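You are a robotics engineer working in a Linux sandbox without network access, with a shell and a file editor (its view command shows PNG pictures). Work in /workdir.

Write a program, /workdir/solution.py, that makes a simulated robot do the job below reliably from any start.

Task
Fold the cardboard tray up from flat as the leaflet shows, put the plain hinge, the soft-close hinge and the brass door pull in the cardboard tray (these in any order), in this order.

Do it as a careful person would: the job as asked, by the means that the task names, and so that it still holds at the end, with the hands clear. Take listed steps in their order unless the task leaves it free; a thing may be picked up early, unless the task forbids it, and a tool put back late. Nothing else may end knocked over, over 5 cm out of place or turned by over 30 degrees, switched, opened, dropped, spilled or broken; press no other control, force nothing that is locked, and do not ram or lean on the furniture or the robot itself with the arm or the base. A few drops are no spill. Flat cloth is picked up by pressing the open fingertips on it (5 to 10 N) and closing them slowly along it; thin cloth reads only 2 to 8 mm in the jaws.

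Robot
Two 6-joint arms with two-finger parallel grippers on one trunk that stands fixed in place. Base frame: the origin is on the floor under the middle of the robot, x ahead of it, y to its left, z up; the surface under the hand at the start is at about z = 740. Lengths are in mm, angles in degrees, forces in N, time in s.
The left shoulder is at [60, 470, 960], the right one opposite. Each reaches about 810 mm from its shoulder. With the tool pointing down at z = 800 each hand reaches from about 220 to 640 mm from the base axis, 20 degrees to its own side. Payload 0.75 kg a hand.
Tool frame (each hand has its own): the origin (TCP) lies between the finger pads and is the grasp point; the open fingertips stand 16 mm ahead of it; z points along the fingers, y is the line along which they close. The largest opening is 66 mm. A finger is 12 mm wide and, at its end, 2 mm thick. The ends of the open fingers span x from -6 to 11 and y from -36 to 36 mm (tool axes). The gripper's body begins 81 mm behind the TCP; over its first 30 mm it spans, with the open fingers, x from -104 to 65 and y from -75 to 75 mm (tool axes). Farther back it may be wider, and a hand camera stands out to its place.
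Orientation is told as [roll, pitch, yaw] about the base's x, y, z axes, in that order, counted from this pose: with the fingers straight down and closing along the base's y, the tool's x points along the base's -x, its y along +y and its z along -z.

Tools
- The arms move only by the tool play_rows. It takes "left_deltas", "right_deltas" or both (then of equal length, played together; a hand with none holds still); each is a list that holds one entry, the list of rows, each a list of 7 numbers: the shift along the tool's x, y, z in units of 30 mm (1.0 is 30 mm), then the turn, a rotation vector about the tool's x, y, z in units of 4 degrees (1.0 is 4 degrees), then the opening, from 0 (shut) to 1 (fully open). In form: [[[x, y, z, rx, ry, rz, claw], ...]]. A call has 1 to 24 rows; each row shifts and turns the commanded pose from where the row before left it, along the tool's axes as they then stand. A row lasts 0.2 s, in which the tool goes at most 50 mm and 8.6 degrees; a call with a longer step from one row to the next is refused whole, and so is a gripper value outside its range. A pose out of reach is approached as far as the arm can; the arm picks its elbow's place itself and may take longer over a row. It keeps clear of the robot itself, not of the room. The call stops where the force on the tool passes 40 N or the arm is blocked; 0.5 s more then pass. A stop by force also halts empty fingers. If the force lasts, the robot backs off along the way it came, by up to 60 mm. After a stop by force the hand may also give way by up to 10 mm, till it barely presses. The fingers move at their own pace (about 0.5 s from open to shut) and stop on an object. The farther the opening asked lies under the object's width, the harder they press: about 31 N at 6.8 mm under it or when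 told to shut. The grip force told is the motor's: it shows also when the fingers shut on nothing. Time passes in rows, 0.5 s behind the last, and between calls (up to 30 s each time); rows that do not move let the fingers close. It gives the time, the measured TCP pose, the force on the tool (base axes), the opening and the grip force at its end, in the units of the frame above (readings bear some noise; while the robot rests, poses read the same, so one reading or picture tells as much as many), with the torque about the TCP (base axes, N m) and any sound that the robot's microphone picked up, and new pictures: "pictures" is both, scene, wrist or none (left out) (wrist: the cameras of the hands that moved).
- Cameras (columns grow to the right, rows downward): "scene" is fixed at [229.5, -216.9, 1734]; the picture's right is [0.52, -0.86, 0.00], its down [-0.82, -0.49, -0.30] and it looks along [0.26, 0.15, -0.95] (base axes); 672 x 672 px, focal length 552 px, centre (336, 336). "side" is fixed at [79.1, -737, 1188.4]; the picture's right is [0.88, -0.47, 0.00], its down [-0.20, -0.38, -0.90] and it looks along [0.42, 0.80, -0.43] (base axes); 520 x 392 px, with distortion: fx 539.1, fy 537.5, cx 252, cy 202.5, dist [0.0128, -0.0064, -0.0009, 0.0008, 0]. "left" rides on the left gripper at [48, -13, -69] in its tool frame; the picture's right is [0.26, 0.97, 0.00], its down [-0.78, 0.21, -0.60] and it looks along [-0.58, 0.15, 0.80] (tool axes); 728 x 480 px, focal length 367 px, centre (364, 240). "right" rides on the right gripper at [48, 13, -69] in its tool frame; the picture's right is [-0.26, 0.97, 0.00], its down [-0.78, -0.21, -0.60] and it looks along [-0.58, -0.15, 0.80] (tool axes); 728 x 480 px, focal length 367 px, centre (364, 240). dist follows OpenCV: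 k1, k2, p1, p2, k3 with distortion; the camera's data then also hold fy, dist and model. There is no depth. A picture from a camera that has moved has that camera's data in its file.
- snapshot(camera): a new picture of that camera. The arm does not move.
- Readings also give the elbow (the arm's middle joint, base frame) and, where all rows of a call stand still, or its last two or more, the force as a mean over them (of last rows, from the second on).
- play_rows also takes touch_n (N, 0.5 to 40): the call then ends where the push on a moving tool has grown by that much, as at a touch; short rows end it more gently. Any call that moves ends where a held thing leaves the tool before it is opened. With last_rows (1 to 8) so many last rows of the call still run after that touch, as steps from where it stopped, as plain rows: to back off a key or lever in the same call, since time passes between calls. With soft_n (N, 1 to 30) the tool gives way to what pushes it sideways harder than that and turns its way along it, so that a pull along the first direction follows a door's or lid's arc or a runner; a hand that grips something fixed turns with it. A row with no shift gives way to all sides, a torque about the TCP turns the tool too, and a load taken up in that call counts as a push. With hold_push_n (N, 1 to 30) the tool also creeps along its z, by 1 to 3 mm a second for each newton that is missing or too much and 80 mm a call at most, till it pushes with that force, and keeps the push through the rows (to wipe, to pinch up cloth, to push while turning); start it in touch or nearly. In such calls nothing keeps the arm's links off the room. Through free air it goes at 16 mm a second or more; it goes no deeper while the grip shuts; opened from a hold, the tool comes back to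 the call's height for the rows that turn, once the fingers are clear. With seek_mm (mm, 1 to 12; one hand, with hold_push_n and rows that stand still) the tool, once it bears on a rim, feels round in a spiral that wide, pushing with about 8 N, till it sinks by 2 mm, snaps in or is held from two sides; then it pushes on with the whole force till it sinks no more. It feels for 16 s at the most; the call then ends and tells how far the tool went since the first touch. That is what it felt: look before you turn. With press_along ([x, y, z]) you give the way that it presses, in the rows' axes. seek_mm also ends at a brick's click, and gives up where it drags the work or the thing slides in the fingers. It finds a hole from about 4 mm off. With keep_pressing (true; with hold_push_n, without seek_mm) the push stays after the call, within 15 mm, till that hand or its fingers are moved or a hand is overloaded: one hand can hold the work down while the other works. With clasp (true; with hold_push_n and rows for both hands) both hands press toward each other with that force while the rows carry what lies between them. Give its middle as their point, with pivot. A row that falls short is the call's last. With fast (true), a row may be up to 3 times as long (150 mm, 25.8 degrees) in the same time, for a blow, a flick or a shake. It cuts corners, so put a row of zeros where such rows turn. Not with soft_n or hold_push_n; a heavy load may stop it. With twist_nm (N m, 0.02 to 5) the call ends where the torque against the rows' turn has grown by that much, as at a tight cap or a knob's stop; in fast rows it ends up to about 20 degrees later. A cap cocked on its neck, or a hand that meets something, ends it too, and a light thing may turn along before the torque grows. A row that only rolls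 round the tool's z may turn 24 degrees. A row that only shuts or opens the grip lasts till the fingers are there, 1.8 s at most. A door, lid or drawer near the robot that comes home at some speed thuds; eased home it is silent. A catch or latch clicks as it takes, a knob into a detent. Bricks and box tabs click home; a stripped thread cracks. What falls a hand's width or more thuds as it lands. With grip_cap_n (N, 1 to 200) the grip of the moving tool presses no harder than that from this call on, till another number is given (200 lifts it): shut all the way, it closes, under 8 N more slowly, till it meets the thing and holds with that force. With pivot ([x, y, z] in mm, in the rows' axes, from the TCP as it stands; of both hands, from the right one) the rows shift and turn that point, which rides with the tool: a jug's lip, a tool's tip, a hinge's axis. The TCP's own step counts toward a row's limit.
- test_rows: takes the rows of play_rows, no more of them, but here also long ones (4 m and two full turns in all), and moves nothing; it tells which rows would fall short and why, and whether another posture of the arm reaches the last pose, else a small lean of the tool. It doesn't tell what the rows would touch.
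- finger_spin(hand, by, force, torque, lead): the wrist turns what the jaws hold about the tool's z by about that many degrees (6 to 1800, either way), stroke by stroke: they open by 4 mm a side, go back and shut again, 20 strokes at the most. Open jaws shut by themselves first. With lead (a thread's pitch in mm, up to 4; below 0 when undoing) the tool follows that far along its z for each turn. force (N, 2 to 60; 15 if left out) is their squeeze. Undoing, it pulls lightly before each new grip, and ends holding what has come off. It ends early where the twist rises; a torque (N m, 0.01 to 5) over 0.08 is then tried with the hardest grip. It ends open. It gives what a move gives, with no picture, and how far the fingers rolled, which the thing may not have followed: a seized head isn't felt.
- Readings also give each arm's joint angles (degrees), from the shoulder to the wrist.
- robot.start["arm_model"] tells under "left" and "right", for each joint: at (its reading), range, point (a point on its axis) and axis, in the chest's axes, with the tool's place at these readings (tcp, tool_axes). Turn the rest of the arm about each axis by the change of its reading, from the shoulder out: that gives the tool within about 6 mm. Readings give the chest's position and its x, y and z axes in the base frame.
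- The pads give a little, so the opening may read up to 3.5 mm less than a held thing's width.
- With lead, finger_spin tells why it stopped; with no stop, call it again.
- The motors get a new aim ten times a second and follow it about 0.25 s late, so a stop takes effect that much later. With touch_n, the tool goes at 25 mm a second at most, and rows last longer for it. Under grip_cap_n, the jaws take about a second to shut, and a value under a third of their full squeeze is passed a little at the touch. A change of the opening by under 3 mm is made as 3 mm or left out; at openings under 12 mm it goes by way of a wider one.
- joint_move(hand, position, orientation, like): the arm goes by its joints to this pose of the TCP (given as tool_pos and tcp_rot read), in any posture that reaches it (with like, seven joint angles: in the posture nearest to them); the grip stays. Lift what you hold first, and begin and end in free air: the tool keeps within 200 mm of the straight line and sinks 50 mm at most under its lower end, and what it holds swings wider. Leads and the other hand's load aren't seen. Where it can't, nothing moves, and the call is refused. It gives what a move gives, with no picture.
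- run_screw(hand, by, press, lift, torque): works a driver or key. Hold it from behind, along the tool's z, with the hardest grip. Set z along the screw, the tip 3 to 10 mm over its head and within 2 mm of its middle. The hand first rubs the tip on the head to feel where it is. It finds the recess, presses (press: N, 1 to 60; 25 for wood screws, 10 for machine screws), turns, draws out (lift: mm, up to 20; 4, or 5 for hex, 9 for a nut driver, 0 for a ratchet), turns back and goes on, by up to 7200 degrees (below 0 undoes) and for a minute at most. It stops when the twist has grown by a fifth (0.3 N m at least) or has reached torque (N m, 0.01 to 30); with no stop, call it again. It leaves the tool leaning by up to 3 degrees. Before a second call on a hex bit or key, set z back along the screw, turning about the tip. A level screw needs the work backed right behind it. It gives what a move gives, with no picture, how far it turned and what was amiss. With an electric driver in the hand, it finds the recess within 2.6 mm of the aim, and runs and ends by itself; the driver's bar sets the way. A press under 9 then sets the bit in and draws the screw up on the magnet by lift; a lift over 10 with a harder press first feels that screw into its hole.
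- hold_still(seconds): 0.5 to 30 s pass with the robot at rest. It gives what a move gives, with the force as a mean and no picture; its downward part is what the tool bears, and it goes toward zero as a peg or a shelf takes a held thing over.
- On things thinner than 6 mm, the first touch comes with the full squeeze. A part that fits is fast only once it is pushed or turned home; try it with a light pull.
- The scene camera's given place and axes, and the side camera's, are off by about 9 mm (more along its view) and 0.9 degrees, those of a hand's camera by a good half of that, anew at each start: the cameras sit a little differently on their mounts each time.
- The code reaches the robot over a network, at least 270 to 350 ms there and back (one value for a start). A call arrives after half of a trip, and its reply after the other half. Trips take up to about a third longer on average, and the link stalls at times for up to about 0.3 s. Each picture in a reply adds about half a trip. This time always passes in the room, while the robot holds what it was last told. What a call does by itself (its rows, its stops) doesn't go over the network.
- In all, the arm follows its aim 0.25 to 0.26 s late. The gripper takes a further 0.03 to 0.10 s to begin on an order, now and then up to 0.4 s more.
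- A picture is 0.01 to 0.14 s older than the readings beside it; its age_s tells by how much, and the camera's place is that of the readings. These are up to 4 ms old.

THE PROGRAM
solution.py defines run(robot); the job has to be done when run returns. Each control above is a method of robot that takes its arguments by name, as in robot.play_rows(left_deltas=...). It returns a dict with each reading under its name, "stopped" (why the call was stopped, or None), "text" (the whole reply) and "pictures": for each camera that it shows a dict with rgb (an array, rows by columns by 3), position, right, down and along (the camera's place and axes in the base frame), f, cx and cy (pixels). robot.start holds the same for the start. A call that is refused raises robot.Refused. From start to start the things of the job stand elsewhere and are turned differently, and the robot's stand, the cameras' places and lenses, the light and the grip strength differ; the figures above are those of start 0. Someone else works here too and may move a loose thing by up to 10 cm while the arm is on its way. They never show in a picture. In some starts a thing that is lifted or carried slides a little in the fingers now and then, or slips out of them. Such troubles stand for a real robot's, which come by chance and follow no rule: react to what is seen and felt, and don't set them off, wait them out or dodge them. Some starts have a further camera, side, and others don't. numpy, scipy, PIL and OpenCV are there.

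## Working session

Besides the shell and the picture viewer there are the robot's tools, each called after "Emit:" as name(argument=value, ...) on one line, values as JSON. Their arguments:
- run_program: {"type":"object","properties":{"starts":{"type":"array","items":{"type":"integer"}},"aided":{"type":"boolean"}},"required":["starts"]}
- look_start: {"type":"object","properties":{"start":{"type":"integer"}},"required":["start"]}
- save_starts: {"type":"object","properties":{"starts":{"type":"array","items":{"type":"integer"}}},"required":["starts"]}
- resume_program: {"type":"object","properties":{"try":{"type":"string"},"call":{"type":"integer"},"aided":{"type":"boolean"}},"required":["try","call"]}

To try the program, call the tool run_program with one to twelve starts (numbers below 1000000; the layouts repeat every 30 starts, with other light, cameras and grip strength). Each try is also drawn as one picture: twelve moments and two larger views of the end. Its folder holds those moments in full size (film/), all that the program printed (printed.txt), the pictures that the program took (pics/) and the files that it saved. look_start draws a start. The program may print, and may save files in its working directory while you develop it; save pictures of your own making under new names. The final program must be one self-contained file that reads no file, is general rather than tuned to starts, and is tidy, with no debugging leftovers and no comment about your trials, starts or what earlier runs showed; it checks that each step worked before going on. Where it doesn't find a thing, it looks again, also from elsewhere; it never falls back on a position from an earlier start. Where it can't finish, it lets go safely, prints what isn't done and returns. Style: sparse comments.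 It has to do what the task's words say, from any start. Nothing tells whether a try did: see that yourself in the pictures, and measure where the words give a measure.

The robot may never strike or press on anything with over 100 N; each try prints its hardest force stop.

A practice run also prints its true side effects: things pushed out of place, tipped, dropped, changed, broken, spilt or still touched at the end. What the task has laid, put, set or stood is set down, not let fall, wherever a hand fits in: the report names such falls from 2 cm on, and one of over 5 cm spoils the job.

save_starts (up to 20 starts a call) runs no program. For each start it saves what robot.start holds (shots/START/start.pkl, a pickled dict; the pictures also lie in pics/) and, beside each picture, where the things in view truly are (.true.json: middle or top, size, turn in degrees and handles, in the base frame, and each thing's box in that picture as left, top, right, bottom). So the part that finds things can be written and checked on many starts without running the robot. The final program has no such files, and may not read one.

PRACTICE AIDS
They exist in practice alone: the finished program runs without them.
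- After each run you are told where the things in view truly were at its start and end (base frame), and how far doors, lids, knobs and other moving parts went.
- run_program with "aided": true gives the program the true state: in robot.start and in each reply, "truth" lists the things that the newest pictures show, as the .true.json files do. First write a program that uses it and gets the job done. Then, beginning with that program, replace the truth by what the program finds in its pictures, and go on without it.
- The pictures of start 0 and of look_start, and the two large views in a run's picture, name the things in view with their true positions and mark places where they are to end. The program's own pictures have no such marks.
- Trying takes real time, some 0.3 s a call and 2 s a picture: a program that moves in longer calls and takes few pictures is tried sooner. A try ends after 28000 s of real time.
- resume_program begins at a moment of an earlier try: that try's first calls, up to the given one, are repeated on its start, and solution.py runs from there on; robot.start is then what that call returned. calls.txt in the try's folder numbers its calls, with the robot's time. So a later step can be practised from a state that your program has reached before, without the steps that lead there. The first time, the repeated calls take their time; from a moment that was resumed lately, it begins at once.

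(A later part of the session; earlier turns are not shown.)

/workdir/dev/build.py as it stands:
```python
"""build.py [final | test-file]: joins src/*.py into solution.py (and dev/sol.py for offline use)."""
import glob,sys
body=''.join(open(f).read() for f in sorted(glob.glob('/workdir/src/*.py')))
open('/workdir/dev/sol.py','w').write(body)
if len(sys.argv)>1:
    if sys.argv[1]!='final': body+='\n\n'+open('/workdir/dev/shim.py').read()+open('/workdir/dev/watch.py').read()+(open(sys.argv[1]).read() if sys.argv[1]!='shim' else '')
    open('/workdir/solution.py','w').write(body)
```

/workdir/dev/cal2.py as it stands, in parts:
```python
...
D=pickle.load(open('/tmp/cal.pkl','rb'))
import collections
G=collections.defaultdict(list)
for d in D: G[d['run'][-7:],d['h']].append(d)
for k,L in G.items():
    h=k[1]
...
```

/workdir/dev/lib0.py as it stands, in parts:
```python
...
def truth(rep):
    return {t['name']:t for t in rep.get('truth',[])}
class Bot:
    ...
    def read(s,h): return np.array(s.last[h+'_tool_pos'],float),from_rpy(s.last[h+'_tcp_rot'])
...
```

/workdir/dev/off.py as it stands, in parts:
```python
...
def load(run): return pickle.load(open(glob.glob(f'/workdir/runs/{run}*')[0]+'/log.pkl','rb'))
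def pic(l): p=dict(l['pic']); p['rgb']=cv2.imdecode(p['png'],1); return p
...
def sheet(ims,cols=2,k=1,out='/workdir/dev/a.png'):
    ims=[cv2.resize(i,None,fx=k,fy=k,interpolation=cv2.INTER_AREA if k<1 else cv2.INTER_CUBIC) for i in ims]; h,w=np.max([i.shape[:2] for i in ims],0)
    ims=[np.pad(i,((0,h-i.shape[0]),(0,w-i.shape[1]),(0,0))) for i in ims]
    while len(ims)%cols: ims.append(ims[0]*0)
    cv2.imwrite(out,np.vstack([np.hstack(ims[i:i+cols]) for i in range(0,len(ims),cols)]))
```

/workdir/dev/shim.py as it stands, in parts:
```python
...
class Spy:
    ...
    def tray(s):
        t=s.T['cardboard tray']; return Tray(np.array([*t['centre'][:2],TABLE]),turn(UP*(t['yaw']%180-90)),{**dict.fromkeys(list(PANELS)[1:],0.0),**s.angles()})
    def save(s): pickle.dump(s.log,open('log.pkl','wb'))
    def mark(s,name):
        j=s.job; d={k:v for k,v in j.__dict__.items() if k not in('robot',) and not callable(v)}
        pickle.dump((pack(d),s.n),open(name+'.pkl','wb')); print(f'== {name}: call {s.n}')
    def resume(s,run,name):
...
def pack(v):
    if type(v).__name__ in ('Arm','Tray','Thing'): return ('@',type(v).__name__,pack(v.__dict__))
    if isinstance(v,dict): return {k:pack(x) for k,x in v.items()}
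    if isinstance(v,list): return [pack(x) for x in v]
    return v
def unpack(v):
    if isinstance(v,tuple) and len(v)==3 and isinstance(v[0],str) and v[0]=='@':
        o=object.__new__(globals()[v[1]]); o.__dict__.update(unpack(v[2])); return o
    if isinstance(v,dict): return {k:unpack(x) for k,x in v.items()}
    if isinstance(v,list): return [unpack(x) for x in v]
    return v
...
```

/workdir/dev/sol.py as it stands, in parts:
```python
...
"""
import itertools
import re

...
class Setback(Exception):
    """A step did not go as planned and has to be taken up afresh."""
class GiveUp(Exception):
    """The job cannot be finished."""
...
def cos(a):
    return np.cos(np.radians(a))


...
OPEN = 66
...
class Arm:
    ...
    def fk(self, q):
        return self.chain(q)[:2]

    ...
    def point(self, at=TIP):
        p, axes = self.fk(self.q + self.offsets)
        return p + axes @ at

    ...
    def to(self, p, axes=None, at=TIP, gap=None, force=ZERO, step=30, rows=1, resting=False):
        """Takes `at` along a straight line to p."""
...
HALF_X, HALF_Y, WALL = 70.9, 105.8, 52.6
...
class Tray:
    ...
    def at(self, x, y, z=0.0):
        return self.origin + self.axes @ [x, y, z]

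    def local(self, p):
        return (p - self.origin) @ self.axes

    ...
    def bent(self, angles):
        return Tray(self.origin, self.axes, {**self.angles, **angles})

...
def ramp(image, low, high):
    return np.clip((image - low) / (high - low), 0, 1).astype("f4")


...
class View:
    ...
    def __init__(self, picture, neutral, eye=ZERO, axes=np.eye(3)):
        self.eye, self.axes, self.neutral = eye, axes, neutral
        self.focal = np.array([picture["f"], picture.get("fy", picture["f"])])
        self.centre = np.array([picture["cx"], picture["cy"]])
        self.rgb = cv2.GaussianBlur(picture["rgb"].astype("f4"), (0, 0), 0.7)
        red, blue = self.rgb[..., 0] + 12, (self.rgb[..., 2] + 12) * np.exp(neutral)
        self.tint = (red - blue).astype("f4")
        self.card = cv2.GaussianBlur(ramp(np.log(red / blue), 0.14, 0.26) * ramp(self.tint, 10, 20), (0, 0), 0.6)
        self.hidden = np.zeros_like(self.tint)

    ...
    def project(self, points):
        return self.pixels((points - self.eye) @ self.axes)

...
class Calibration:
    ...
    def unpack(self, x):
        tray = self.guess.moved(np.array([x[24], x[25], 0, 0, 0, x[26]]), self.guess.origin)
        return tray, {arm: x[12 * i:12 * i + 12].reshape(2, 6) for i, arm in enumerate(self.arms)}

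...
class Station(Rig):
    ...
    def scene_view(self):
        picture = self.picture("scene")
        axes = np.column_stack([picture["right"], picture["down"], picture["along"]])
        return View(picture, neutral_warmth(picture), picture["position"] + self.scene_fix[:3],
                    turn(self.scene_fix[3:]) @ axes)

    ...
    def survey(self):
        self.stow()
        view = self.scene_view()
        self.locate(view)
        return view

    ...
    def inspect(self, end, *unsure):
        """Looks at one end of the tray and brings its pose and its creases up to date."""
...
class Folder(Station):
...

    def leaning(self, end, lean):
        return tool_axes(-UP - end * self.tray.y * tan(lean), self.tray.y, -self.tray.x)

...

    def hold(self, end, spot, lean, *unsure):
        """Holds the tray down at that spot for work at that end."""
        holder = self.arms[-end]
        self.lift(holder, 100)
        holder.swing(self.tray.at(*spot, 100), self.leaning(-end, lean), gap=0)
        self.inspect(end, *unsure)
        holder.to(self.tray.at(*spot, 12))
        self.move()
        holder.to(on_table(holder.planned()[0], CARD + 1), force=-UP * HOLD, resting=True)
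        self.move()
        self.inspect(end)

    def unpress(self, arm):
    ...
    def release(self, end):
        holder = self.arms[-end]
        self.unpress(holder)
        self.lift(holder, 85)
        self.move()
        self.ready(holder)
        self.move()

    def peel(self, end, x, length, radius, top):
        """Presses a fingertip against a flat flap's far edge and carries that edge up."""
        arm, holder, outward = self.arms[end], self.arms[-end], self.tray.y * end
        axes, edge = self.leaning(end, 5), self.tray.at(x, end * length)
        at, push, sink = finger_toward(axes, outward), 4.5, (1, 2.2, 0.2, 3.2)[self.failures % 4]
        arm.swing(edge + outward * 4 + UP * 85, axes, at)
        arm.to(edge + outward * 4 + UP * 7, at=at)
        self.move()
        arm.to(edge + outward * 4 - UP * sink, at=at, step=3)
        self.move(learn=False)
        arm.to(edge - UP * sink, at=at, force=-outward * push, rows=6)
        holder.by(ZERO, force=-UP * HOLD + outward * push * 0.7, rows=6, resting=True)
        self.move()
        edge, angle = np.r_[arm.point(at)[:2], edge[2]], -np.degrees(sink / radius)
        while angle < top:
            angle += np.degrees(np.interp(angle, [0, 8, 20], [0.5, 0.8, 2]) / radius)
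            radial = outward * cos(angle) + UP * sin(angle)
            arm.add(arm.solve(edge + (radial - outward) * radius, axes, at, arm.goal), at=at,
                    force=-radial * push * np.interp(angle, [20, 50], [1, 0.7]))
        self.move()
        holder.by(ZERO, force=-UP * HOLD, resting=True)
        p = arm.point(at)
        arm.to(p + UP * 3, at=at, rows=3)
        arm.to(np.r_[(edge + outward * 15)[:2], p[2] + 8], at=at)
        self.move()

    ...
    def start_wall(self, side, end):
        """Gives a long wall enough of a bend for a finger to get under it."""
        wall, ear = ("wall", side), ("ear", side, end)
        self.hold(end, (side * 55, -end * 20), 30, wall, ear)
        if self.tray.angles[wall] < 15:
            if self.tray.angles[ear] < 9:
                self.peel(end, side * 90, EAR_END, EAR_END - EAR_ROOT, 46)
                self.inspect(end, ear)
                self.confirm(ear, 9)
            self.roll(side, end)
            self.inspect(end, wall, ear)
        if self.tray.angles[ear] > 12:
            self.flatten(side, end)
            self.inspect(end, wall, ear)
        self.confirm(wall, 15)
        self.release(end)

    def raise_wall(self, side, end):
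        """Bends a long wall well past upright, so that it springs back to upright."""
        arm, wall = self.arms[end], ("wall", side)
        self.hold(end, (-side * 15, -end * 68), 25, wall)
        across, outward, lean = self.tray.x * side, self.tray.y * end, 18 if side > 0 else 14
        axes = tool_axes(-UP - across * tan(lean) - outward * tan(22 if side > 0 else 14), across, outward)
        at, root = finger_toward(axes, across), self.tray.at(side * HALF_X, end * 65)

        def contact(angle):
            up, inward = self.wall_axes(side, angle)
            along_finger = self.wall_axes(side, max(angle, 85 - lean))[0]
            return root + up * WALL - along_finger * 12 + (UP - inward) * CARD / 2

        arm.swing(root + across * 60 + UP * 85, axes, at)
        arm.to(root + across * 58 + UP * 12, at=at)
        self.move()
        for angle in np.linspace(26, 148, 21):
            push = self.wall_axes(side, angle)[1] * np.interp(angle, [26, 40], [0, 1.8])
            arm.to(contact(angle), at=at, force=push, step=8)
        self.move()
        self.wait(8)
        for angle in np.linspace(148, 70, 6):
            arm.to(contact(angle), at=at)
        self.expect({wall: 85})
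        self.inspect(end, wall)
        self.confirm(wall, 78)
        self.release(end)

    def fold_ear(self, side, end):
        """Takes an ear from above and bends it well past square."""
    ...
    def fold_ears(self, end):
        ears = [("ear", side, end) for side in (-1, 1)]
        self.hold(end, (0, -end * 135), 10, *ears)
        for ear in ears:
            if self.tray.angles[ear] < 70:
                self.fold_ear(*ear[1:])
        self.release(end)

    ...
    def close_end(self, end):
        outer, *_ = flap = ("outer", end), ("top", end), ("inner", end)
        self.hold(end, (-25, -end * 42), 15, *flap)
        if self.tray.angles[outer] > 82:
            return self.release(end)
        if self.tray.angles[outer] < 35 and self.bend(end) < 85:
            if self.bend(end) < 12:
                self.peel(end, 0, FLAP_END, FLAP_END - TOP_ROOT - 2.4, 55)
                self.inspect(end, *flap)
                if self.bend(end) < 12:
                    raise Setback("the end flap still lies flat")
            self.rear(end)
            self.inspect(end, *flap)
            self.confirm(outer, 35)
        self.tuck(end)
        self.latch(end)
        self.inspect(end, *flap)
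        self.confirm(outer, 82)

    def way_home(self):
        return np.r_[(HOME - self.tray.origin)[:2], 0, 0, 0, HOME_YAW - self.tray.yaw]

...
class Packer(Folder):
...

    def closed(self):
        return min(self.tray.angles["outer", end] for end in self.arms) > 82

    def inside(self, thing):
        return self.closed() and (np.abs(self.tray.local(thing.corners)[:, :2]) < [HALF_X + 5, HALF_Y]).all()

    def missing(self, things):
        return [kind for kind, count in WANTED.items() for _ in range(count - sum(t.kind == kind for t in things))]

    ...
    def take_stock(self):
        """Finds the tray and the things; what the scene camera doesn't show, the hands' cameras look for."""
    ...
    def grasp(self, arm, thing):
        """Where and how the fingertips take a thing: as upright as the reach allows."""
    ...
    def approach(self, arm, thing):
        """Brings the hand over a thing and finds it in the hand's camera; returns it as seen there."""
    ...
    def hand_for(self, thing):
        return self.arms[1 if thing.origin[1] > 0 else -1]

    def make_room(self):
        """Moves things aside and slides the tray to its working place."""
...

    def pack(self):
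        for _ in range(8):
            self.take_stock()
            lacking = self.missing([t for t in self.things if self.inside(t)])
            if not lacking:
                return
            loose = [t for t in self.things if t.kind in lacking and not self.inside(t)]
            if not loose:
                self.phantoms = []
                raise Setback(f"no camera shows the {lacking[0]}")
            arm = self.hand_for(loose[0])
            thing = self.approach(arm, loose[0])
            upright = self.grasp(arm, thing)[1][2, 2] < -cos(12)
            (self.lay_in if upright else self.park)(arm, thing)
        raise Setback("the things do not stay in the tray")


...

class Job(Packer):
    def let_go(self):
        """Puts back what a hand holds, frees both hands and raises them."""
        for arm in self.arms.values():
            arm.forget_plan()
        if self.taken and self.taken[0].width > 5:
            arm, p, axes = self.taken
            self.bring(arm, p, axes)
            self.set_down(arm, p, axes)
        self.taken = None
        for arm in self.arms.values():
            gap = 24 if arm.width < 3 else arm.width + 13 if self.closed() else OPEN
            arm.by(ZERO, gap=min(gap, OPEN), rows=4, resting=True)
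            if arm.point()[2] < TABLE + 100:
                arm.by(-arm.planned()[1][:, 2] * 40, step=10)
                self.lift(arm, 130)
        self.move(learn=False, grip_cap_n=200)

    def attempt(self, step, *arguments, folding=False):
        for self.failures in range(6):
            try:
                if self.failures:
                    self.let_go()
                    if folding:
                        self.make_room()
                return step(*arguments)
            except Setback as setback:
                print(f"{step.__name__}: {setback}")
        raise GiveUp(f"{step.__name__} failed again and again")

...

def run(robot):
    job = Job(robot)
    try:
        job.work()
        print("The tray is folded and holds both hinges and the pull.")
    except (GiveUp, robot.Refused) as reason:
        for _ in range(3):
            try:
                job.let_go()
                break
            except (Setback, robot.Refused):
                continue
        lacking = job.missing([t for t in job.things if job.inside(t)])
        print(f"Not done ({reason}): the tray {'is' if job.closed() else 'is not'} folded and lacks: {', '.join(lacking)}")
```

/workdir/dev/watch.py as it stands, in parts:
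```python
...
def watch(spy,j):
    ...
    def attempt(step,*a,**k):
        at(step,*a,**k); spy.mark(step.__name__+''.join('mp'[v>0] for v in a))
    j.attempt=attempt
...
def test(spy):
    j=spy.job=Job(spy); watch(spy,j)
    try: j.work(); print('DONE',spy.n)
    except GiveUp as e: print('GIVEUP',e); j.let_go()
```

```bash
cd /workdir; python3 - <<'E'
s=open('src/b_vision.py').read()
s=s.replace('''        self.card = cv2.GaussianBlur(ramp(np.log(red / blue), 0.14, 0.26) * ramp(self.tint, 10, 20), (0, 0), 0.6)
''','''        glare = ramp(red / np.percentile(red, 99.9), 0.85, 0.95)
        warmth = (np.log(red / blue) + glare * min(neutral, 0)) * (1 + 0.65 * glare)
        self.card = cv2.GaussianBlur(ramp(warmth, 0.14, 0.26) * ramp(self.tint, 10, 20), (0, 0), 0.6)
''')
open('src/b_vision.py','w').write(s)
s=open('src/e_fold.py').read()
s=s.replace("def hold(self, end, spot, lean, *unsure):","def hold(self, end, spot, lean):")
s=s.replace("""        self.inspect(end, *unsure)
        holder.to(self.tray.at(*spot, 12))""","""        self.inspect(end)
        holder.to(self.tray.at(*spot, 12))""")
s=s.replace("self.hold(end, (side * 55, -end * 20), 30, wall, ear)","self.hold(end, (side * 55, -end * 20), 30)")
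s=s.replace("self.hold(end, (-side * 15, -end * 68), 25, wall)","self.hold(end, (-side * 15, -end * 68), 25)")
s=s.replace("""        ears = [("ear", side, end) for side in (-1, 1)]
        self.hold(end, (0, -end * 135), 10, *ears)
        for ear in ears:
            if self.tray.angles[ear] < 70:
                self.fold_ear(*ear[1:])
""","""        self.hold(end, (0, -end * (135 if self.tray.angles["outer", -end] < 8 else 42)), 10)
        for side in (-1, 1):
            if self.tray.angles["ear", side, end] < 70:
                self.fold_ear(side, end)
""")
s=s.replace("""        self.hold(end, (-25, -end * 42), 15, *flap)
        if self.tray.angles[outer] > 82:
            return self.release(end)
""","""        self.hold(end, (-25, -end * 42), 15)
""")
s=s.replace("self.failures % 4","self.retries % 4")
s=s.replace('''    def leaning(self''','''    retries = 0

    def leaning(self''')
s=s.replace('''    def way_home(self):''','''    def open_ends(self):
        return [end for end in self.arms if self.tray.angles["outer", end] < 82]

    def next_fold(self):
        """The leaflet's first step that is still to do, with its arguments."""
        angles = self.tray.angles
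        if all(angle < 45 for crease, angle in angles.items() if crease[0] == "ear"):
            for side in (-1, 1):
                if angles["wall", side] < 15 or angles["wall", side] < 60 and angles["ear", side, -side] > 15:
                    return self.start_wall, side, -side
            for side in (-1, 1):
                if angles["wall", side] < 78:
                    return self.raise_wall, side, -side
        for end in self.open_ends():
            if min(angles["ear", side, end] for side in (-1, 1)) < 70:
                return self.fold_ears, end
        return self.close_end, self.open_ends()[0]

    def review(self):
        """Looks at every crease afresh."""
        for end in self.arms:
            self.inspect(end, *[c for c in self.tray.angles if c[0] == "wall" or c[-1] == end])

    def way_home(self):''')
open('src/e_fold.py','w').write(s)
s=open('src/f_pack.py').read()
s=s.replace('''    def closed(self):
        return min(self.tray.angles["outer", end] for end in self.arms) > 82

''','').replace('''        return self.closed() and (np.abs(self.tray.local(thing.corners)[:, :2]) < [HALF_X + 5, HALF_Y]).all()''','''        within = np.abs(self.tray.local(thing.corners)[:, :2]) < [HALF_X + 5, HALF_Y]
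        return within.all() and min(self.tray.angles["wall", side] for side in (-1, 1)) > 70''')
a=s.index('    def pack(self):')
s=s[:a]+'''    def lacking(self):
        return self.missing([t for t in self.things if self.inside(t)])

    def pack(self, kind):
        """Lays one thing in the tray; a far one is first brought nearer."""
        loose = [t for t in self.things if t.kind == kind and not self.inside(t)]
        if not loose:
            self.phantoms = []
            raise Setback(f"no camera shows the {kind}")
        arm = self.hand_for(loose[0])
        thing = self.approach(arm, loose[0])
        upright = self.grasp(arm, thing)[1][2, 2] < -cos(12)
        (self.lay_in if upright else self.park)(arm, thing)
        self.take_stock()
'''
open('src/f_pack.py','w').write(s)
s=open('src/g_job.py').read()
s=s.replace("gap = 24 if arm.width < 3 else arm.width + 13 if self.closed() else OPEN","gap = 24 if arm.width < 3 else OPEN if self.open_ends() else arm.width + 13")
a=s.index('    def attempt(self'); b=s.index('def run(')
s=s[:a]+'''    def attempt(self, step, *arguments):
        """Does a step; after a setback, frees the hands and tells that it failed."""
        key = step.__name__, *arguments
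        self.retries = self.tries[key]
        self.tries[key] += 1
        if self.retries >= 12:
            raise GiveUp(f"{step.__name__} does not succeed")
        try:
            step(*arguments)
            return True
        except Setback as setback:
            print(f"{step.__name__}: {setback}")
        self.persist(self.let_go)
        return False

    def persist(self, step):
        while not self.attempt(step):
            pass
        del self.tries[step.__name__,]

    def regain(self):
        """Finds out how everything stands now, and prepares for what is next."""
        self.survey()
        self.review()
        if self.open_ends():
            self.make_room()
        else:
            self.take_stock()

    def work(self):
        self.persist(self.calibrate)
        self.persist(self.make_room)
        while self.open_ends() or self.lacking():
            while self.open_ends():
                if not self.attempt(*self.next_fold()):
                    self.persist(self.regain)
            self.persist(self.take_stock)
            while self.lacking():
                if not self.attempt(self.pack, self.lacking()[0]):
                    self.persist(self.take_stock)
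            self.persist(self.regain)


def run(robot):
    job = Job(robot)
    try:
        job.work()
        print("The tray is folded and holds both hinges and the pull.")
    except (GiveUp, robot.Refused) as reason:
        with contextlib.suppress(GiveUp, robot.Refused):
            job.persist(job.let_go)
        undone = ["fold the tray"] * bool(job.open_ends()) + [f"put a {kind} in it" for kind in job.lacking()]
        print(f"Stopped, as {reason}. Not done: {', '.join(undone) or 'the last check'}.")
'''
s=s.replace('''class Job(Packer):
''','''class Job(Packer):
    def __init__(self, robot):
        super().__init__(robot)
        self.tries = collections.Counter()

''')
open('src/g_job.py','w').write(s)
s=open('src/a_base.py').read()
s=s.replace("import itertools\n","import collections\nimport contextlib\nimport itertools\n")
open('src/a_base.py','w').write(s)
s=open('dev/watch.py').read()
s=s.replace('''        at(step,*a,**k); spy.mark(step.__name__+''.join('mp'[v>0] for v in a))''','''        r=at(step,*a,**k)
        if step.__name__ not in ('take_stock',): spy.mark(f'm{spy.n}',f'{step.__name__}{a} {r}')
        return r''')
open('dev/watch.py','w').write(s)
s=open('dev/shim.py').read()
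s=s.replace("def mark(s,name):","def mark(s,name,what=''):").replace("print(f'== {name}: call {s.n}')","print(f'== {name} {what}')")
s=s.replace("    if isinstance(v,dict): return {k:pack(x)","    if type(v).__name__=='Counter': return v\n    if isinstance(v,tuple) and v and type(v[0]).__name__=='Arm': return None\n    if isinstance(v,dict): return {k:pack(x)").replace("    if isinstance(v,dict): return {k:unpack(x)","    if type(v).__name__=='Counter': return v\n    if isinstance(v,dict): return {k:unpack(x)")
open('dev/shim.py','w').write(s)
E
cd dev; python3 build.py shim; cat > o11.py <<'E'
"""Replays the looks of a run with a full review; compares with the truth."""
from off import *
import sys,shimlib
for run in sys.argv[1:]:
  for l in load(run):
    if l['cam']=='scene' or not(isinstance(l['tag'],tuple) and l['tag'][0] in(1,-1)) or l['cam']!=('left' if l['tag'][0]>0 else 'right'): continue
    j=job(l,S.Job); end=l['tag'][0]; A=shimlib.angles(l['T']); cr=[c for c in j.tray.angles if c[0]=='wall' or c[-1]==end]
    if not A: continue
    j.tray=j.tray.bent({c:(A.get(c,0) if abs(A.get(c,0))>2 else 0) for c in j.tray.angles})
    try: j.inspect(end,*cr); ok=''
    except S.Setback: ok='FAIL'
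    bad=[f'{shimlib.short(c)}{j.tray.angles[c]:.0f}/{A.get(c,0):.0f}' for c in cr if abs(j.tray.angles[c]-A.get(c,0))>7]
    print(f"{l['n']}:{shimlib.LAST['share']:.2f}{ok}",*bad,end='  ',flush=True)
  print()
E
cat > shimlib.py <<'E'
import sol as S
LAST={}; _f=S.fit_tray
def f(*a,**k):
    r=_f(*a,**k); LAST['share']=r[1]; return r
S.fit_tray=f
def short(k): return k[0][0]+''.join('-+'[v>0] for v in k[1:])
def angles(T):
    out={}
    for n,t in T.items():
        w=n.split()[2:]
        if 'now' in t and n.startswith('cardboard'):
            g={'front':-1,'back':1,'left':1,'right':-1}
            out[('wall',g[w[0]]) if len(w)==2 else ('ear',g[w[1]],g[w[0]]) if w[2]=='ear' else ({'outer':'outer','wall':'top','inner':'inner'}[w[1]],g[w[0]])]=t['now']
    return out
E
time python3 o11.py 056_start24 056_start12
```

```text
70:0.95  73:0.95  77:0.97  80:0.97  88:0.92  99:0.98  103:0.97  107:0.90  112:0.91  117:0.92  122:0.92  127:0.92  132:0.91  
62:0.98  65:0.98  73:0.99  81:0.99  85:0.99  89:0.98  92:0.97  100:0.97  111:0.97  115:0.97  119:0.97  122:0.94  127:0.88  131:0.93  134:0.91  139:0.91  143:0.91  146:0.91  156:0.90  165:0.91  169:0.92  172:0.92  182:0.97  191:0.96  195:0.86  198:0.92  206:0.90  213:0.94  229:0.88  231:0.97  234:0.99  242:0.99  249:0.98  267:0.99  
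real	0m37.543s
user	0m37.475s
sys	0m0.275s
```

```bash
cd /workdir/dev; python3 - <<'E'
s=open('shim.py').read()
a=s.index('def run(robot):')
s=s[:a]+'''import builtins
LOG=[]
def print(*a,**k): LOG.append(' '.join(map(str,a)))
def run(robot):
    spy=Spy(robot)
    try: test(spy)
    except Exception: LOG.append(traceback.format_exc()[-900:])
    spy.save(); open('log.txt','w').write('\\n'.join(LOG)+'\\n')
    keep=[l for l in LOG if not l.startswith(('look','locate','  ','=='))or('STOP' in l and 'left the tool' not in l)]
    builtins.print('\\n'.join(l[:900 if '\\n' in l else 110] for l in keep)[-1200:])
'''
open('shim.py','w').write(s)
E
python3 build.py shim
```

```text
(no output)
```

Emit:
run_program(starts=[24,15,13,21], aided=true)

```text
start 24: the program ran to its end; ended at 997 s after 354 calls; force stops 0; side effects: none; picture: runs/057_start24/film.png
truly, at the start (base frame, mm): cardboard tray middle [489.0, -72.0, 741.0], turned -92.0 degrees; plain hinge middle [467.0, -331.0, 750.0], turned 129.0 degrees; cardboard tray inside top [493.0, -73.0, 742.0], turned -92.0 degrees; soft-close hinge middle [722.0, -201.0, 754.0], turned 41.0 degrees; brass door pull middle [439.0, 322.0, 754.0], turned -58.0 degrees; cardboard tray left front ear middle [399.0, 66.0, 741.0], turned to 0.0 degrees (shut 90.0, open 0.0); cardboard tray left wall top middle [496.0, 88.0, 741.0], turned to 0.0 degrees (shut 90.0, open 0.0); cardboard tray left outer wall middle [495.0, 59.0, 741.0], turned to 0.0 degrees (shut 90.0, open 0.0); cardboard tray left inner wall middle [497.0, 116.0, 741.0], turned to 0.0 degrees (shut 90.0, open 0.0); cardboard tray front wall middle [392.0, -69.0, 741.0], turned to 0.0 degrees (shut 90.0, open 0.0);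 cardboard tray right front ear middle [389.0, -204.0, 741.0], turned to 0.0 degrees (shut 90.0, open 0.0); cardboard tray right outer wall middle [484.0, -204.0, 741.0], turned to 0.0 degrees (shut 90.0, open 0.0); cardboard tray right wall top middle [483.0, -233.0, 741.0], turned to 0.0 degrees (shut 90.0, open 0.0); cardboard tray right inner wall middle [482.0, -260.0, 741.0], turned to 0.0 degrees (shut 90.0, open 0.0); cardboard tray left back ear middle [590.0, 59.0, 741.0], turned to 0.0 degrees (shut 90.0, open 0.0); cardboard tray right back ear middle [580.0, -211.0, 741.0], turned to 0.0 degrees (shut 90.0, open 0.0)
truly, at the end (base frame, mm): cardboard tray middle [407.0, 5.0, 741.0], turned -100.0 degrees; plain hinge middle [401.0, -46.0, 752.0], turned 171.0 degrees; cardboard tray inside top [411.0, 4.0, 742.0], turned -100.0 degrees; soft-close hinge middle [417.0, 50.0, 756.0], turned -10.0 degrees; brass door pull middle [410.0, 4.0, 756.0], turned -9.0 degrees
truly, parts that move: cardboard tray left front ear turns from 90 (shut) to 0 (open) degrees: 0 at the start, -26.9 to 157.2 on the way, 89.6 at the end; cardboard tray left wall top turns from 90 (shut) to 0 (open) degrees: 0 at the start, -0.1 to 88.3 on the way, 86.5 at the end; cardboard tray left outer wall turns from 90 (shut) to 0 (open) degrees: 0 at the start, -0.1 to 90.5 on the way, 89.5 at the end; cardboard tray left inner wall turns from 90 (shut) to 0 (open) degrees: 0 at the start, 0 to 137.9 on the way, 92.7 at the end; cardboard tray front wall turns from 90 (shut) to 0 (open) degrees: 0 at the start, -0.1 to 148.5 on the way, 89.3 at the end; cardboard tray right front ear turns from 90 (shut) to 0 (open) degrees: 0 at the start, -26.5 to 157.2 on the way, 89.6 at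 the end; cardboard tray right outer wall turns from 90 (shut) to 0 (open) degrees: 0 at the start, -0.1 to 90.5 on the way, 89.5 at the end; cardboard tray right wall top turns from 90 (shut) to 0 (open) degrees: 0 at the start, -0.1 to 87.4 on the way, 85.9 at the end
pack: the hinge is out of reach
DONE 354

start 15: the program ran to its end; ended at 1035 s after 372 calls; force stops 0; side effects: none; picture: runs/057_start15/film.png
truly, at the start (base frame, mm): cardboard tray middle [384.0, 147.0, 741.0], turned -97.0 degrees; plain hinge middle [303.0, -202.0, 750.0], turned -58.0 degrees; cardboard tray inside top [388.0, 146.0, 742.0], turned -97.0 degrees; soft-close hinge middle [564.0, -251.0, 754.0], turned -73.0 degrees; brass door pull middle [248.0, 351.0, 754.0], turned -65.0 degrees; cardboard tray left outer wall middle [400.0, 278.0, 741.0], turned to 0.0 degrees (shut 90.0, open 0.0); cardboard tray right inner wall middle [360.0, -40.0, 741.0], turned to 0.0 degrees (shut 90.0, open 0.0); cardboard tray left wall top middle [404.0, 306.0, 741.0], turned to 0.0 degrees (shut 90.0, open 0.0); cardboard tray right wall top middle [364.0, -12.0, 741.0], turned to 0.0 degrees (shut 90.0, open 0.0); cardboard tray left front ear middle [306.0, 293.0, 741.0], turned to 0.0 degrees (shut 90.0, open 0.0); cardboard tray right outer wall middle [367.0, 16.0, 741.0], turned to 0.0 degrees (shut 90.0, open 0.0); cardboard tray left inner wall middle [408.0, 334.0, 741.0], turned to 0.0 degrees (shut 90.0, open 0.0); cardboard tray left back ear middle [496.0, 269.0, 741.0], turned to 0.0 degrees (shut 90.0, open 0.0); cardboard tray front wall middle [288.0, 159.0, 741.0], turned to 0.0 degrees (shut 90.0, open 0.0); cardboard tray back wall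 middle [480.0, 135.0, 741.0], turned to 0.0 degrees (shut 90.0, open 0.0); cardboard tray right front ear middle [272.0, 25.0, 741.0], turned to 0.0 degrees (shut 90.0, open 0.0)
truly, at the end (base frame, mm): cardboard tray middle [416.0, 1.0, 741.0], turned -97.0 degrees; plain hinge middle [408.0, -50.0, 752.0], turned -8.0 degrees; cardboard tray inside top [420.0, 1.0, 742.0], turned -97.0 degrees; soft-close hinge middle [423.0, 47.0, 756.0], turned -9.0 degrees; brass door pull middle [417.0, 3.0, 756.0], turned -7.0 degrees
truly, parts that move: cardboard tray left outer wall turns from 90 (shut) to 0 (open) degrees: 0 at the start, -0.1 to 90.5 on the way, 89.5 at the end; cardboard tray right inner wall turns from 90 (shut) to 0 (open) degrees: 0 at the start, 0 to 140.2 on the way, 92.5 at the end; cardboard tray left wall top turns from 90 (shut) to 0 (open) degrees: 0 at the start, -0.1 to 87.3 on the way, 85.7 at the end; cardboard tray right wall top turns from 90 (shut) to 0 (open) degrees: 0 at the start, 0 to 88.1 on the way, 86.7 at the end; cardboard tray left front ear turns from 90 (shut) to 0 (open) degrees: 0 at the start, -22.6 to 157.6 on the way, 89.6 at the end; cardboard tray right outer wall turns from 90 (shut) to 0 (open) degrees: 0 at the start, -0.1 to 90.5 on the way, 89.5 at the end; cardboard tray left inner wall turns from 90 (shut) to 0 (open) degrees: 0 at the start, 0 to 128.7 on the way, 93.5 at the end; cardboard tray left back ear turns from 90 (shut) to 0 (open) degrees: 0 at the start, -4.1 to 156.8 on the way, 89.6 at the end
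make_room: the pull is out of reach
make_room: the pull is out of reach
make_room: the pull is out of reach
DONE 372

start 13: the program ran to its end; ended at 918 s after 325 calls; force stops 0; side effects: none; picture: runs/057_start13/film.png
truly, at the start (base frame, mm): cardboard tray middle [437.0, -127.0, 741.0], turned -84.0 degrees; plain hinge middle [429.0, -455.0, 750.0], turned 140.0 degrees; cardboard tray inside top [441.0, -127.0, 742.0], turned -84.0 degrees; soft-close hinge middle [579.0, -336.0, 754.0], turned -42.0 degrees; brass door pull middle [669.0, 255.0, 754.0], turned -111.0 degrees; cardboard tray right inner wall middle [458.0, -314.0, 741.0], turned to 0.0 degrees (shut 90.0, open 0.0); cardboard tray right wall top middle [455.0, -286.0, 741.0], turned to 0.0 degrees (shut 90.0, open 0.0); cardboard tray right outer wall middle [452.0, -258.0, 741.0], turned to 0.0 degrees (shut 90.0, open 0.0); cardboard tray right front ear middle [357.0, -272.0, 741.0], turned to 0.0 degrees (shut 90.0, open 0.0); cardboard tray left front ear middle [327.0, -4.0, 741.0], turned to 0.0 degrees (shut 90.0, open 0.0); cardboard tray left wall top middle [419.0, 32.0, 741.0], turned to 0.0 degrees (shut 90.0, open 0.0); cardboard tray left outer wall middle [422.0, 4.0, 741.0], turned to 0.0 degrees (shut 90.0, open 0.0); cardboard tray right back ear middle [547.0, -251.0, 741.0], turned to 0.0 degrees (shut 90.0, open 0.0); cardboard tray left inner wall middle [416.0, 60.0, 741.0], turned to 0.0 degrees (shut 90.0, open 0.0); cardboard tray front wall middle [340.0, -138.0, 741.0], turned to 0.0 degrees (shut 90.0, open 0.0); cardboard tray left back ear middle [517.0, 18.0, 741.0], turned to 0.0 degrees (shut 90.0, open 0.0)
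truly, at the end (base frame, mm): cardboard tray middle [408.0, -2.0, 741.0], turned -99.0 degrees; plain hinge middle [398.0, -52.0, 752.0], turned 171.0 degrees; cardboard tray inside top [412.0, -3.0, 742.0], turned -99.0 degrees; soft-close hinge middle [414.0, 45.0, 756.0], turned -9.0 degrees; brass door pull middle [409.0, -2.0, 756.0], turned 171.0 degrees
truly, parts that move: cardboard tray right inner wall turns from 90 (shut) to 0 (open) degrees: 0 at the start, 0 to 138 on the way, 93 at the end; cardboard tray right wall top turns from 90 (shut) to 0 (open) degrees: 0 at the start, -0.2 to 87.6 on the way, 86.2 at the end; cardboard tray right outer wall turns from 90 (shut) to 0 (open) degrees: 0 at the start, -0.1 to 90.6 on the way, 89.5 at the end; cardboard tray right front ear turns from 90 (shut) to 0 (open) degrees: 0 at the start, -21.8 to 158.2 on the way, 89.6 at the end; cardboard tray left front ear turns from 90 (shut) to 0 (open) degrees: 0 at the start, -22.8 to 157.5 on the way, 89.6 at the end; cardboard tray left wall top turns from 90 (shut) to 0 (open) degrees: 0 at the start, -0.1 to 96.5 on the way, 94.8 at the end; cardboard tray left outer wall turns from 90 (shut) to 0 (open) degrees: 0 at the start, -0.1 to 90.6 on the way, 89.5 at the end; cardboard tray right back ear turns from 90 (shut) to 0 (open) degrees: 0 at the start, -13.2 to 155.5 on the way, 89.6 at the end
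DONE 325

start 21: the program ran to its end; ended at 1745 s after 629 calls; force stops 0; side effects: none; picture: runs/057_start21/film.png
truly, at the start (base frame, mm): cardboard tray middle [496.0, 96.0, 741.0], turned -119.0 degrees; plain hinge middle [406.0, -265.0, 750.0], turned -105.0 degrees; cardboard tray inside top [499.0, 94.0, 742.0], turned -119.0 degrees; soft-close hinge middle [649.0, -162.0, 754.0], turned 89.0 degrees; brass door pull middle [368.0, 345.0, 754.0], turned -32.0 degrees; cardboard tray right inner wall middle [405.0, -69.0, 741.0], turned to 0.0 degrees (shut 90.0, open 0.0); cardboard tray right wall top middle [418.0, -44.0, 741.0], turned to 0.0 degrees (shut 90.0, open 0.0); cardboard tray front wall middle [411.0, 143.0, 741.0], turned to 0.0 degrees (shut 90.0, open 0.0); cardboard tray left front ear middle [478.0, 260.0, 741.0], turned to 0.0 degrees (shut 90.0, open 0.0); cardboard tray right front ear middle [347.0, 24.0, 741.0], turned to 0.0 degrees (shut 90.0, open 0.0); cardboard tray right outer wall middle [432.0, -20.0, 741.0], turned to 0.0 degrees (shut 90.0, open 0.0); cardboard tray left outer wall middle [560.0, 211.0, 741.0], turned to 0.0 degrees (shut 90.0, open 0.0); cardboard tray right back ear middle [514.0, -69.0, 741.0], turned to 0.0 degrees (shut 90.0, open 0.0); cardboard tray left wall top middle [573.0, 236.0, 741.0], turned to 0.0 degrees (shut 90.0, open 0.0); cardboard tray left inner wall middle [587.0, 261.0, 741.0], turned to 0.0 degrees (shut 90.0, open 0.0); cardboard tray left back ear middle [645.0, 168.0, 741.0], turned to 0.0 degrees (shut 90.0, open 0.0)
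truly, at the end (base frame, mm): cardboard tray middle [398.0, 1.0, 741.0], turned -101.0 degrees; plain hinge middle [386.0, -49.0, 752.0], turned 166.0 degrees; cardboard tray inside top [402.0, 0.0, 742.0], turned -101.0 degrees; soft-close hinge middle [401.0, 50.0, 756.0], turned -12.0 degrees; brass door pull middle [392.0, -5.0, 750.0], turned -6.0 degrees
truly, parts that move: cardboard tray right inner wall turns from 90 (shut) to 0 (open) degrees: 0 at the start, 0 to 137.8 on the way, 93.1 at the end; cardboard tray right wall top turns from 90 (shut) to 0 (open) degrees: 0 at the start, 0 to 87.5 on the way, 86.1 at the end; cardboard tray front wall turns from 90 (shut) to 0 (open) degrees: 0 at the start, 0 to 147.5 on the way, 89.3 at the end; cardboard tray left front ear turns from 90 (shut) to 0 (open) degrees: 0 at the start, -24.3 to 157.7 on the way, 89.6 at the end; cardboard tray right front ear turns from 90 (shut) to 0 (open) degrees: 0 at the start, -23.6 to 157.6 on the way, 89.6 at the end; cardboard tray right outer wall turns from 90 (shut) to 0 (open) degrees: 0 at the start, -0.1 to 90.5 on the way, 89.5 at the end; cardboard tray left outer wall turns from 90 (shut) to 0 (open) degrees: 0 at the start, -0.1 to 90.5 on the way, 89.5 at the end; cardboard tray right back ear turns from 90 (shut) to 0 (open) degrees: 0 at the start, -16.7 to 155.5 on the way, 89.6 at the end
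pack: no camera shows the pull
pack: no camera shows the pull
pack: no camera shows the pull
pack: no camera shows the pull
pack: no camera shows the pull
pack: no camera shows the pull
pack: no camera shows the pull
pack: no camera shows the pull
pack: no camera shows the pull
pack: no camera shows the pull
pack: no camera shows the pull
GIVEUP pack does not succeed
```

```bash
cd /workdir/runs; awk '/close_end\(-1/{f=1} f' 057_start21/log.txt | cut -c1-170 | head -24; echo; head -24 057_start15/log.txt | cut -c1-170; echo; awk '/close_end\(-1/{f=1} f' 057_start24/log.txt | cut -c1-150 | grep -v locate| head -22; grep -h "take \|seen" 057_start13/log.txt
```

```text
== m283 close_end(-1,) True
locate 285 s0.96 [396.7   1.9] -11.7 e[-1.3  0.9]
  stock 285 p(380,392,-32)e(-1,0,0)z14 h(398,-392,-106)e(-1,1,0)z10 h(650,-162,88)e(1,0,-1)z14
  seen 287 0.74 h(400,-390,-106)e(1,3,0)z10
  take 289 [-0.6  1.5  7.4] w 16.1 30.4 lean 0
locate 291 s0.95 [396.6   2. ] -11.7 e[-1.4  1. ]
locate 297 s0.95 [396.7   1.9] -11.7 e[-1.3  0.9]
  stock 297 p(380,392,-32)e(-1,0,0)z14 h(386,-46,168)e(0,2,0)z12 h(650,-162,88)e(1,0,-1)z14
== m297 pack('hinge',) True
  seen 300 0.63 h(652,-158,88)e(3,4,-1)z14
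  take 302 [ 2.   3.6 16.6] w 18.5 27.3 lean 28
locate 307 s0.95 [396.7   1.9] -11.7 e[-1.3  0.9]
  stock 307 p(380,392,-32)e(-1,0,0)z14 h(386,-46,168)e(0,2,0)z12 h(516,-396,88)e(-1,0,0)z14
== m307 pack('hinge',) True
  seen 309 0.78 h(518,-392,88)e(1,4,0)z14
  take 311 [-0.9  1.8  6.1] w 16.4 30.2 lean 0
locate 313 s0.95 [396.7   1.9] -11.7 e[-1.3  0.9]
locate 319 s0.96 [396.6   1.9] -11.7 e[-1.4  0.9]
  stock 319 p(380,392,-32)e(-1,0,0)z14 h(386,-46,168)e(0,2,0)z12 h(402,52,-10)e(1,2,2)z16
== m319 pack('hinge',) True
  seen 321 0.91 p(380,392,-32)e(-1,0,0)z14
  take 323 [ -1.1 -10.1   7.6] w 9.8 30.2 lean 0
locate 325 s0.94 [396.7   1.9] -11.6 e[-1.3  0.9]
locate 331 s0.96 [396.6   1.9] -11.6 e[-1.4  0.9]

locate 3 s0.62 [406.6 139.9] -7.3 e[22.6 -7.1]
locate 39 s0.60 [406.7 140. ] -7.3 e[22.7 -7. ]
== m39 calibrate() True
locate 41 s0.99 [379.  147.1] -7.4 e[-5.   0.1]
  stock 41 p(242,350,-64)e(-6,-1,1)z14 h(298,-200,-58)e(-5,2,0)z10 h(560,-250,-72)e(-4,1,1)z14
make_room: the pull is out of reach
== m42 let_go() True
== m42 make_room() False
locate 44 s0.99 [379. 147.] -7.4 e[-5.  0.]
  stock 44 p(242,350,-64)e(-6,-1,1)z14 h(298,-200,-58)e(-5,2,0)z10 h(560,-250,-72)e(-4,1,1)z14
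make_room: the pull is out of reach
== m45 let_go() True
== m45 make_room() False
locate 47 s0.98 [379.  147.1] -7.4 e[-5.   0.1]
  stock 47 p(242,350,-64)e(-6,-1,1)z14 h(298,-200,-58)e(-5,2,0)z10 h(560,-250,-72)e(-4,1,1)z14
make_room: the pull is out of reach
== m48 let_go() True
== m48 make_room() False
locate 50 s0.98 [379.  147.1] -7.4 e[-5.   0.1]
  stock 50 p(244,348,-64)e(-4,-3,1)z14 h(298,-200,-58)e(-5,2,0)z10 h(560,-250,-72)e(-4,1,1)z14
  seen 52 0.75 p(244,348,-66)e(-4,-3,-1)z14
  take 54 [-0.4 -0.6 10. ] w 11.3 33.1 lean 18
locate 59 s0.99 [379.4 147.1] -7.5 e[-4.6  0.1]
  stock 59 p(376,430,0)e(-6,-3,0)z14 h(298,-200,-58)e(-5,2,0)z10 h(560,-250,-72)e(-4,1,1)z14

== m291 close_end(-1,) True
  stock 293 p(478,352,124)e(0,-3,1)z14 h(440,-370,128)e(-2,-2,-1)z10 h(722,-204,42)e(0,-3,1)z14
  seen 295 0.71 h(440,-370,128)e(-2,-2,-1)z10
  take 297 [-0.5  0.8  6.3] w 16.1 24.9 lean 0
  stock 305 p(478,352,124)e(0,-3,1)z14 h(402,-46,170)e(1,-1,-1)z12 h(722,-204,42)e(0,-3,1)z14
== m305 pack('hinge',) True
pack: the hinge is out of reach
== m309 let_go() True
== m309 pack('hinge',) False
  stock 312 p(478,352,124)e(0,-3,1)z14 h(402,-48,170)e(1,-3,-1)z12 h(722,-204,42)e(0,-3,1)z14
  seen 315 0.37 h(724,-200,40)e(2,1,-1)z14
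  take 317 [3.  1.1 8.2] w 18.2 24.4 lean 46
  stock 322 p(478,352,124)e(0,-3,1)z14 h(402,-46,170)e(1,-1,-1)z12 h(536,-394,42)e(-2,-3,0)z14
== m322 pack('hinge',) True
  seen 324 0.76 h(538,-392,42)e(0,-1,0)z14
  take 326 [ 1.4 -1.5  6. ] w 16.7 24.7 lean 0
  stock 334 p(478,352,124)e(0,-3,1)z14 h(400,-48,172)e(-1,-2,1)z12 h(418,50,-8)e(1,0,2)z16
== m334 pack('hinge',) True
  seen 336 0.92 p(478,352,124)e(0,-3,1)z14
  take 338 [-1.5  2.1  8.4] w 9.9 24.9 lean 0
  stock 346 h(400,-48,172)e(-1,-2,1)z12 h(418,50,-8)e(1,0,2)z16 p(410,2,-8)e(0,-2,1)z16
== m346 pack('pull',) True
  seen 45 0.76 h(574,-344,-42)e(-5,-8,0)z14
  take 47 [ 0.9 -2.4  5.7] w 16.5 19.8 lean 0
  seen 272 0.85 h(420,-460,138)e(-9,-5,-2)z10
  take 274 [-1.5  2.1  5.1] w 16.2 19.8 lean 0
  seen 284 0.75 h(538,-426,-42)e(-8,-7,0)z14
  take 286 [-0.5  2.6  5.6] w 16.7 20.2 lean 0
  seen 297 0.79 p(672,248,-112)e(3,-7,-1)z14
  take 299 [-1.  -7.9 12.4] w 11.6 20.1 lean 22
  seen 307 0.79 p(536,356,-112)e(2,-8,0)z14
  take 309 [-3.5 -0.   6.3] w 8.7 20.0 lean 0
```

```bash
cd /workdir/dev; python3 - <<'E'
from off import *
L={l['n']:l for l in load('057_start21')}; ims=[]
print([ (n,L[n]['cam']) for n in L if 318<n<345])
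for n in (321,325):
    l=L[n]; j=job(l,S.Job); a=j.arms[1]; p,ax=a.fk(a.q+a.offsets); print(n,a.point(),ax[:,2]*57,ax[:,0],j.tray.local(a.point()),l['T']['brass door pull'])
l=L[331]; v=job(l,S.Job).scene_view(); c=v.project(np.array([398,0,760.])).astype(int); ims.append(cv2.resize(pic(l)['rgb'][c[1]-80:c[1]+80,c[0]-80:c[0]+80,::-1],None,fx=3,fy=3,interpolation=cv2.INTER_CUBIC))
n=[n for n in L if n>331 and L[n]['cam']=='right'][0]; ims.append(pic(L[n])['rgb'][...,::-1])
l=L[325]; v=job(l,S.Job).scene_view(); c=v.project(np.array([430,200,760.])).astype(int); ims.append(cv2.resize(pic(l)['rgb'][max(c[1]-120,0):c[1]+120,max(c[0]-120,0):c[0]+120,::-1],None,fx=2,fy=2,interpolation=cv2.INTER_CUBIC))
L={l['n']:l for l in load('057_start24')}; ims.append(pic(L[315])['rgb'][...,::-1])
sheet(ims,2,.9)
E
```

```text
[(319, 'scene'), (321, 'left'), (325, 'scene'), (331, 'scene'), (334, 'right'), (338, 'right'), (341, 'left'), (344, 'right')]
321 [359.  392.3 815.1] [  0.3  -0.1 -57. ] [-0.8  0.6 -0. ] [-115.9  374.7   75. ] {'name': 'brass door pull', 'centre': [381.0, 392.0, 754.0], 'size': [120.0, 22.0, 28.0], 'yaw': -32.0, 'tilt': 0, 'foot_top_z': [740.0, 768.0]}
325 [451.3 262.4 787.9] [  0.6   0.1 -57. ] [-1.   0.2 -0. ] [  0.8 266.2  47.9] {'name': 'brass door pull', 'centre': [447.0, 263.0, 794.0], 'size': [120.0, 22.0, 28.0], 'yaw': -12.0, 'tilt': 1, 'foot_top_z': [780.0, 809.0]}
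```

```bash
cd /workdir; ls; wc -l src/*.py; ls runs | tail -5
```

```text
dev
pics
runs
shots
solution.py
src
start0
  265 src/a_base.py
  268 src/b_vision.py
   89 src/bb_things.py
  102 src/c_calib.py
  126 src/d_station.py
  405 src/e_fold.py
  212 src/f_pack.py
   79 src/g_job.py
 1546 total
056_start24
057_start13
057_start15
057_start21
057_start24
```

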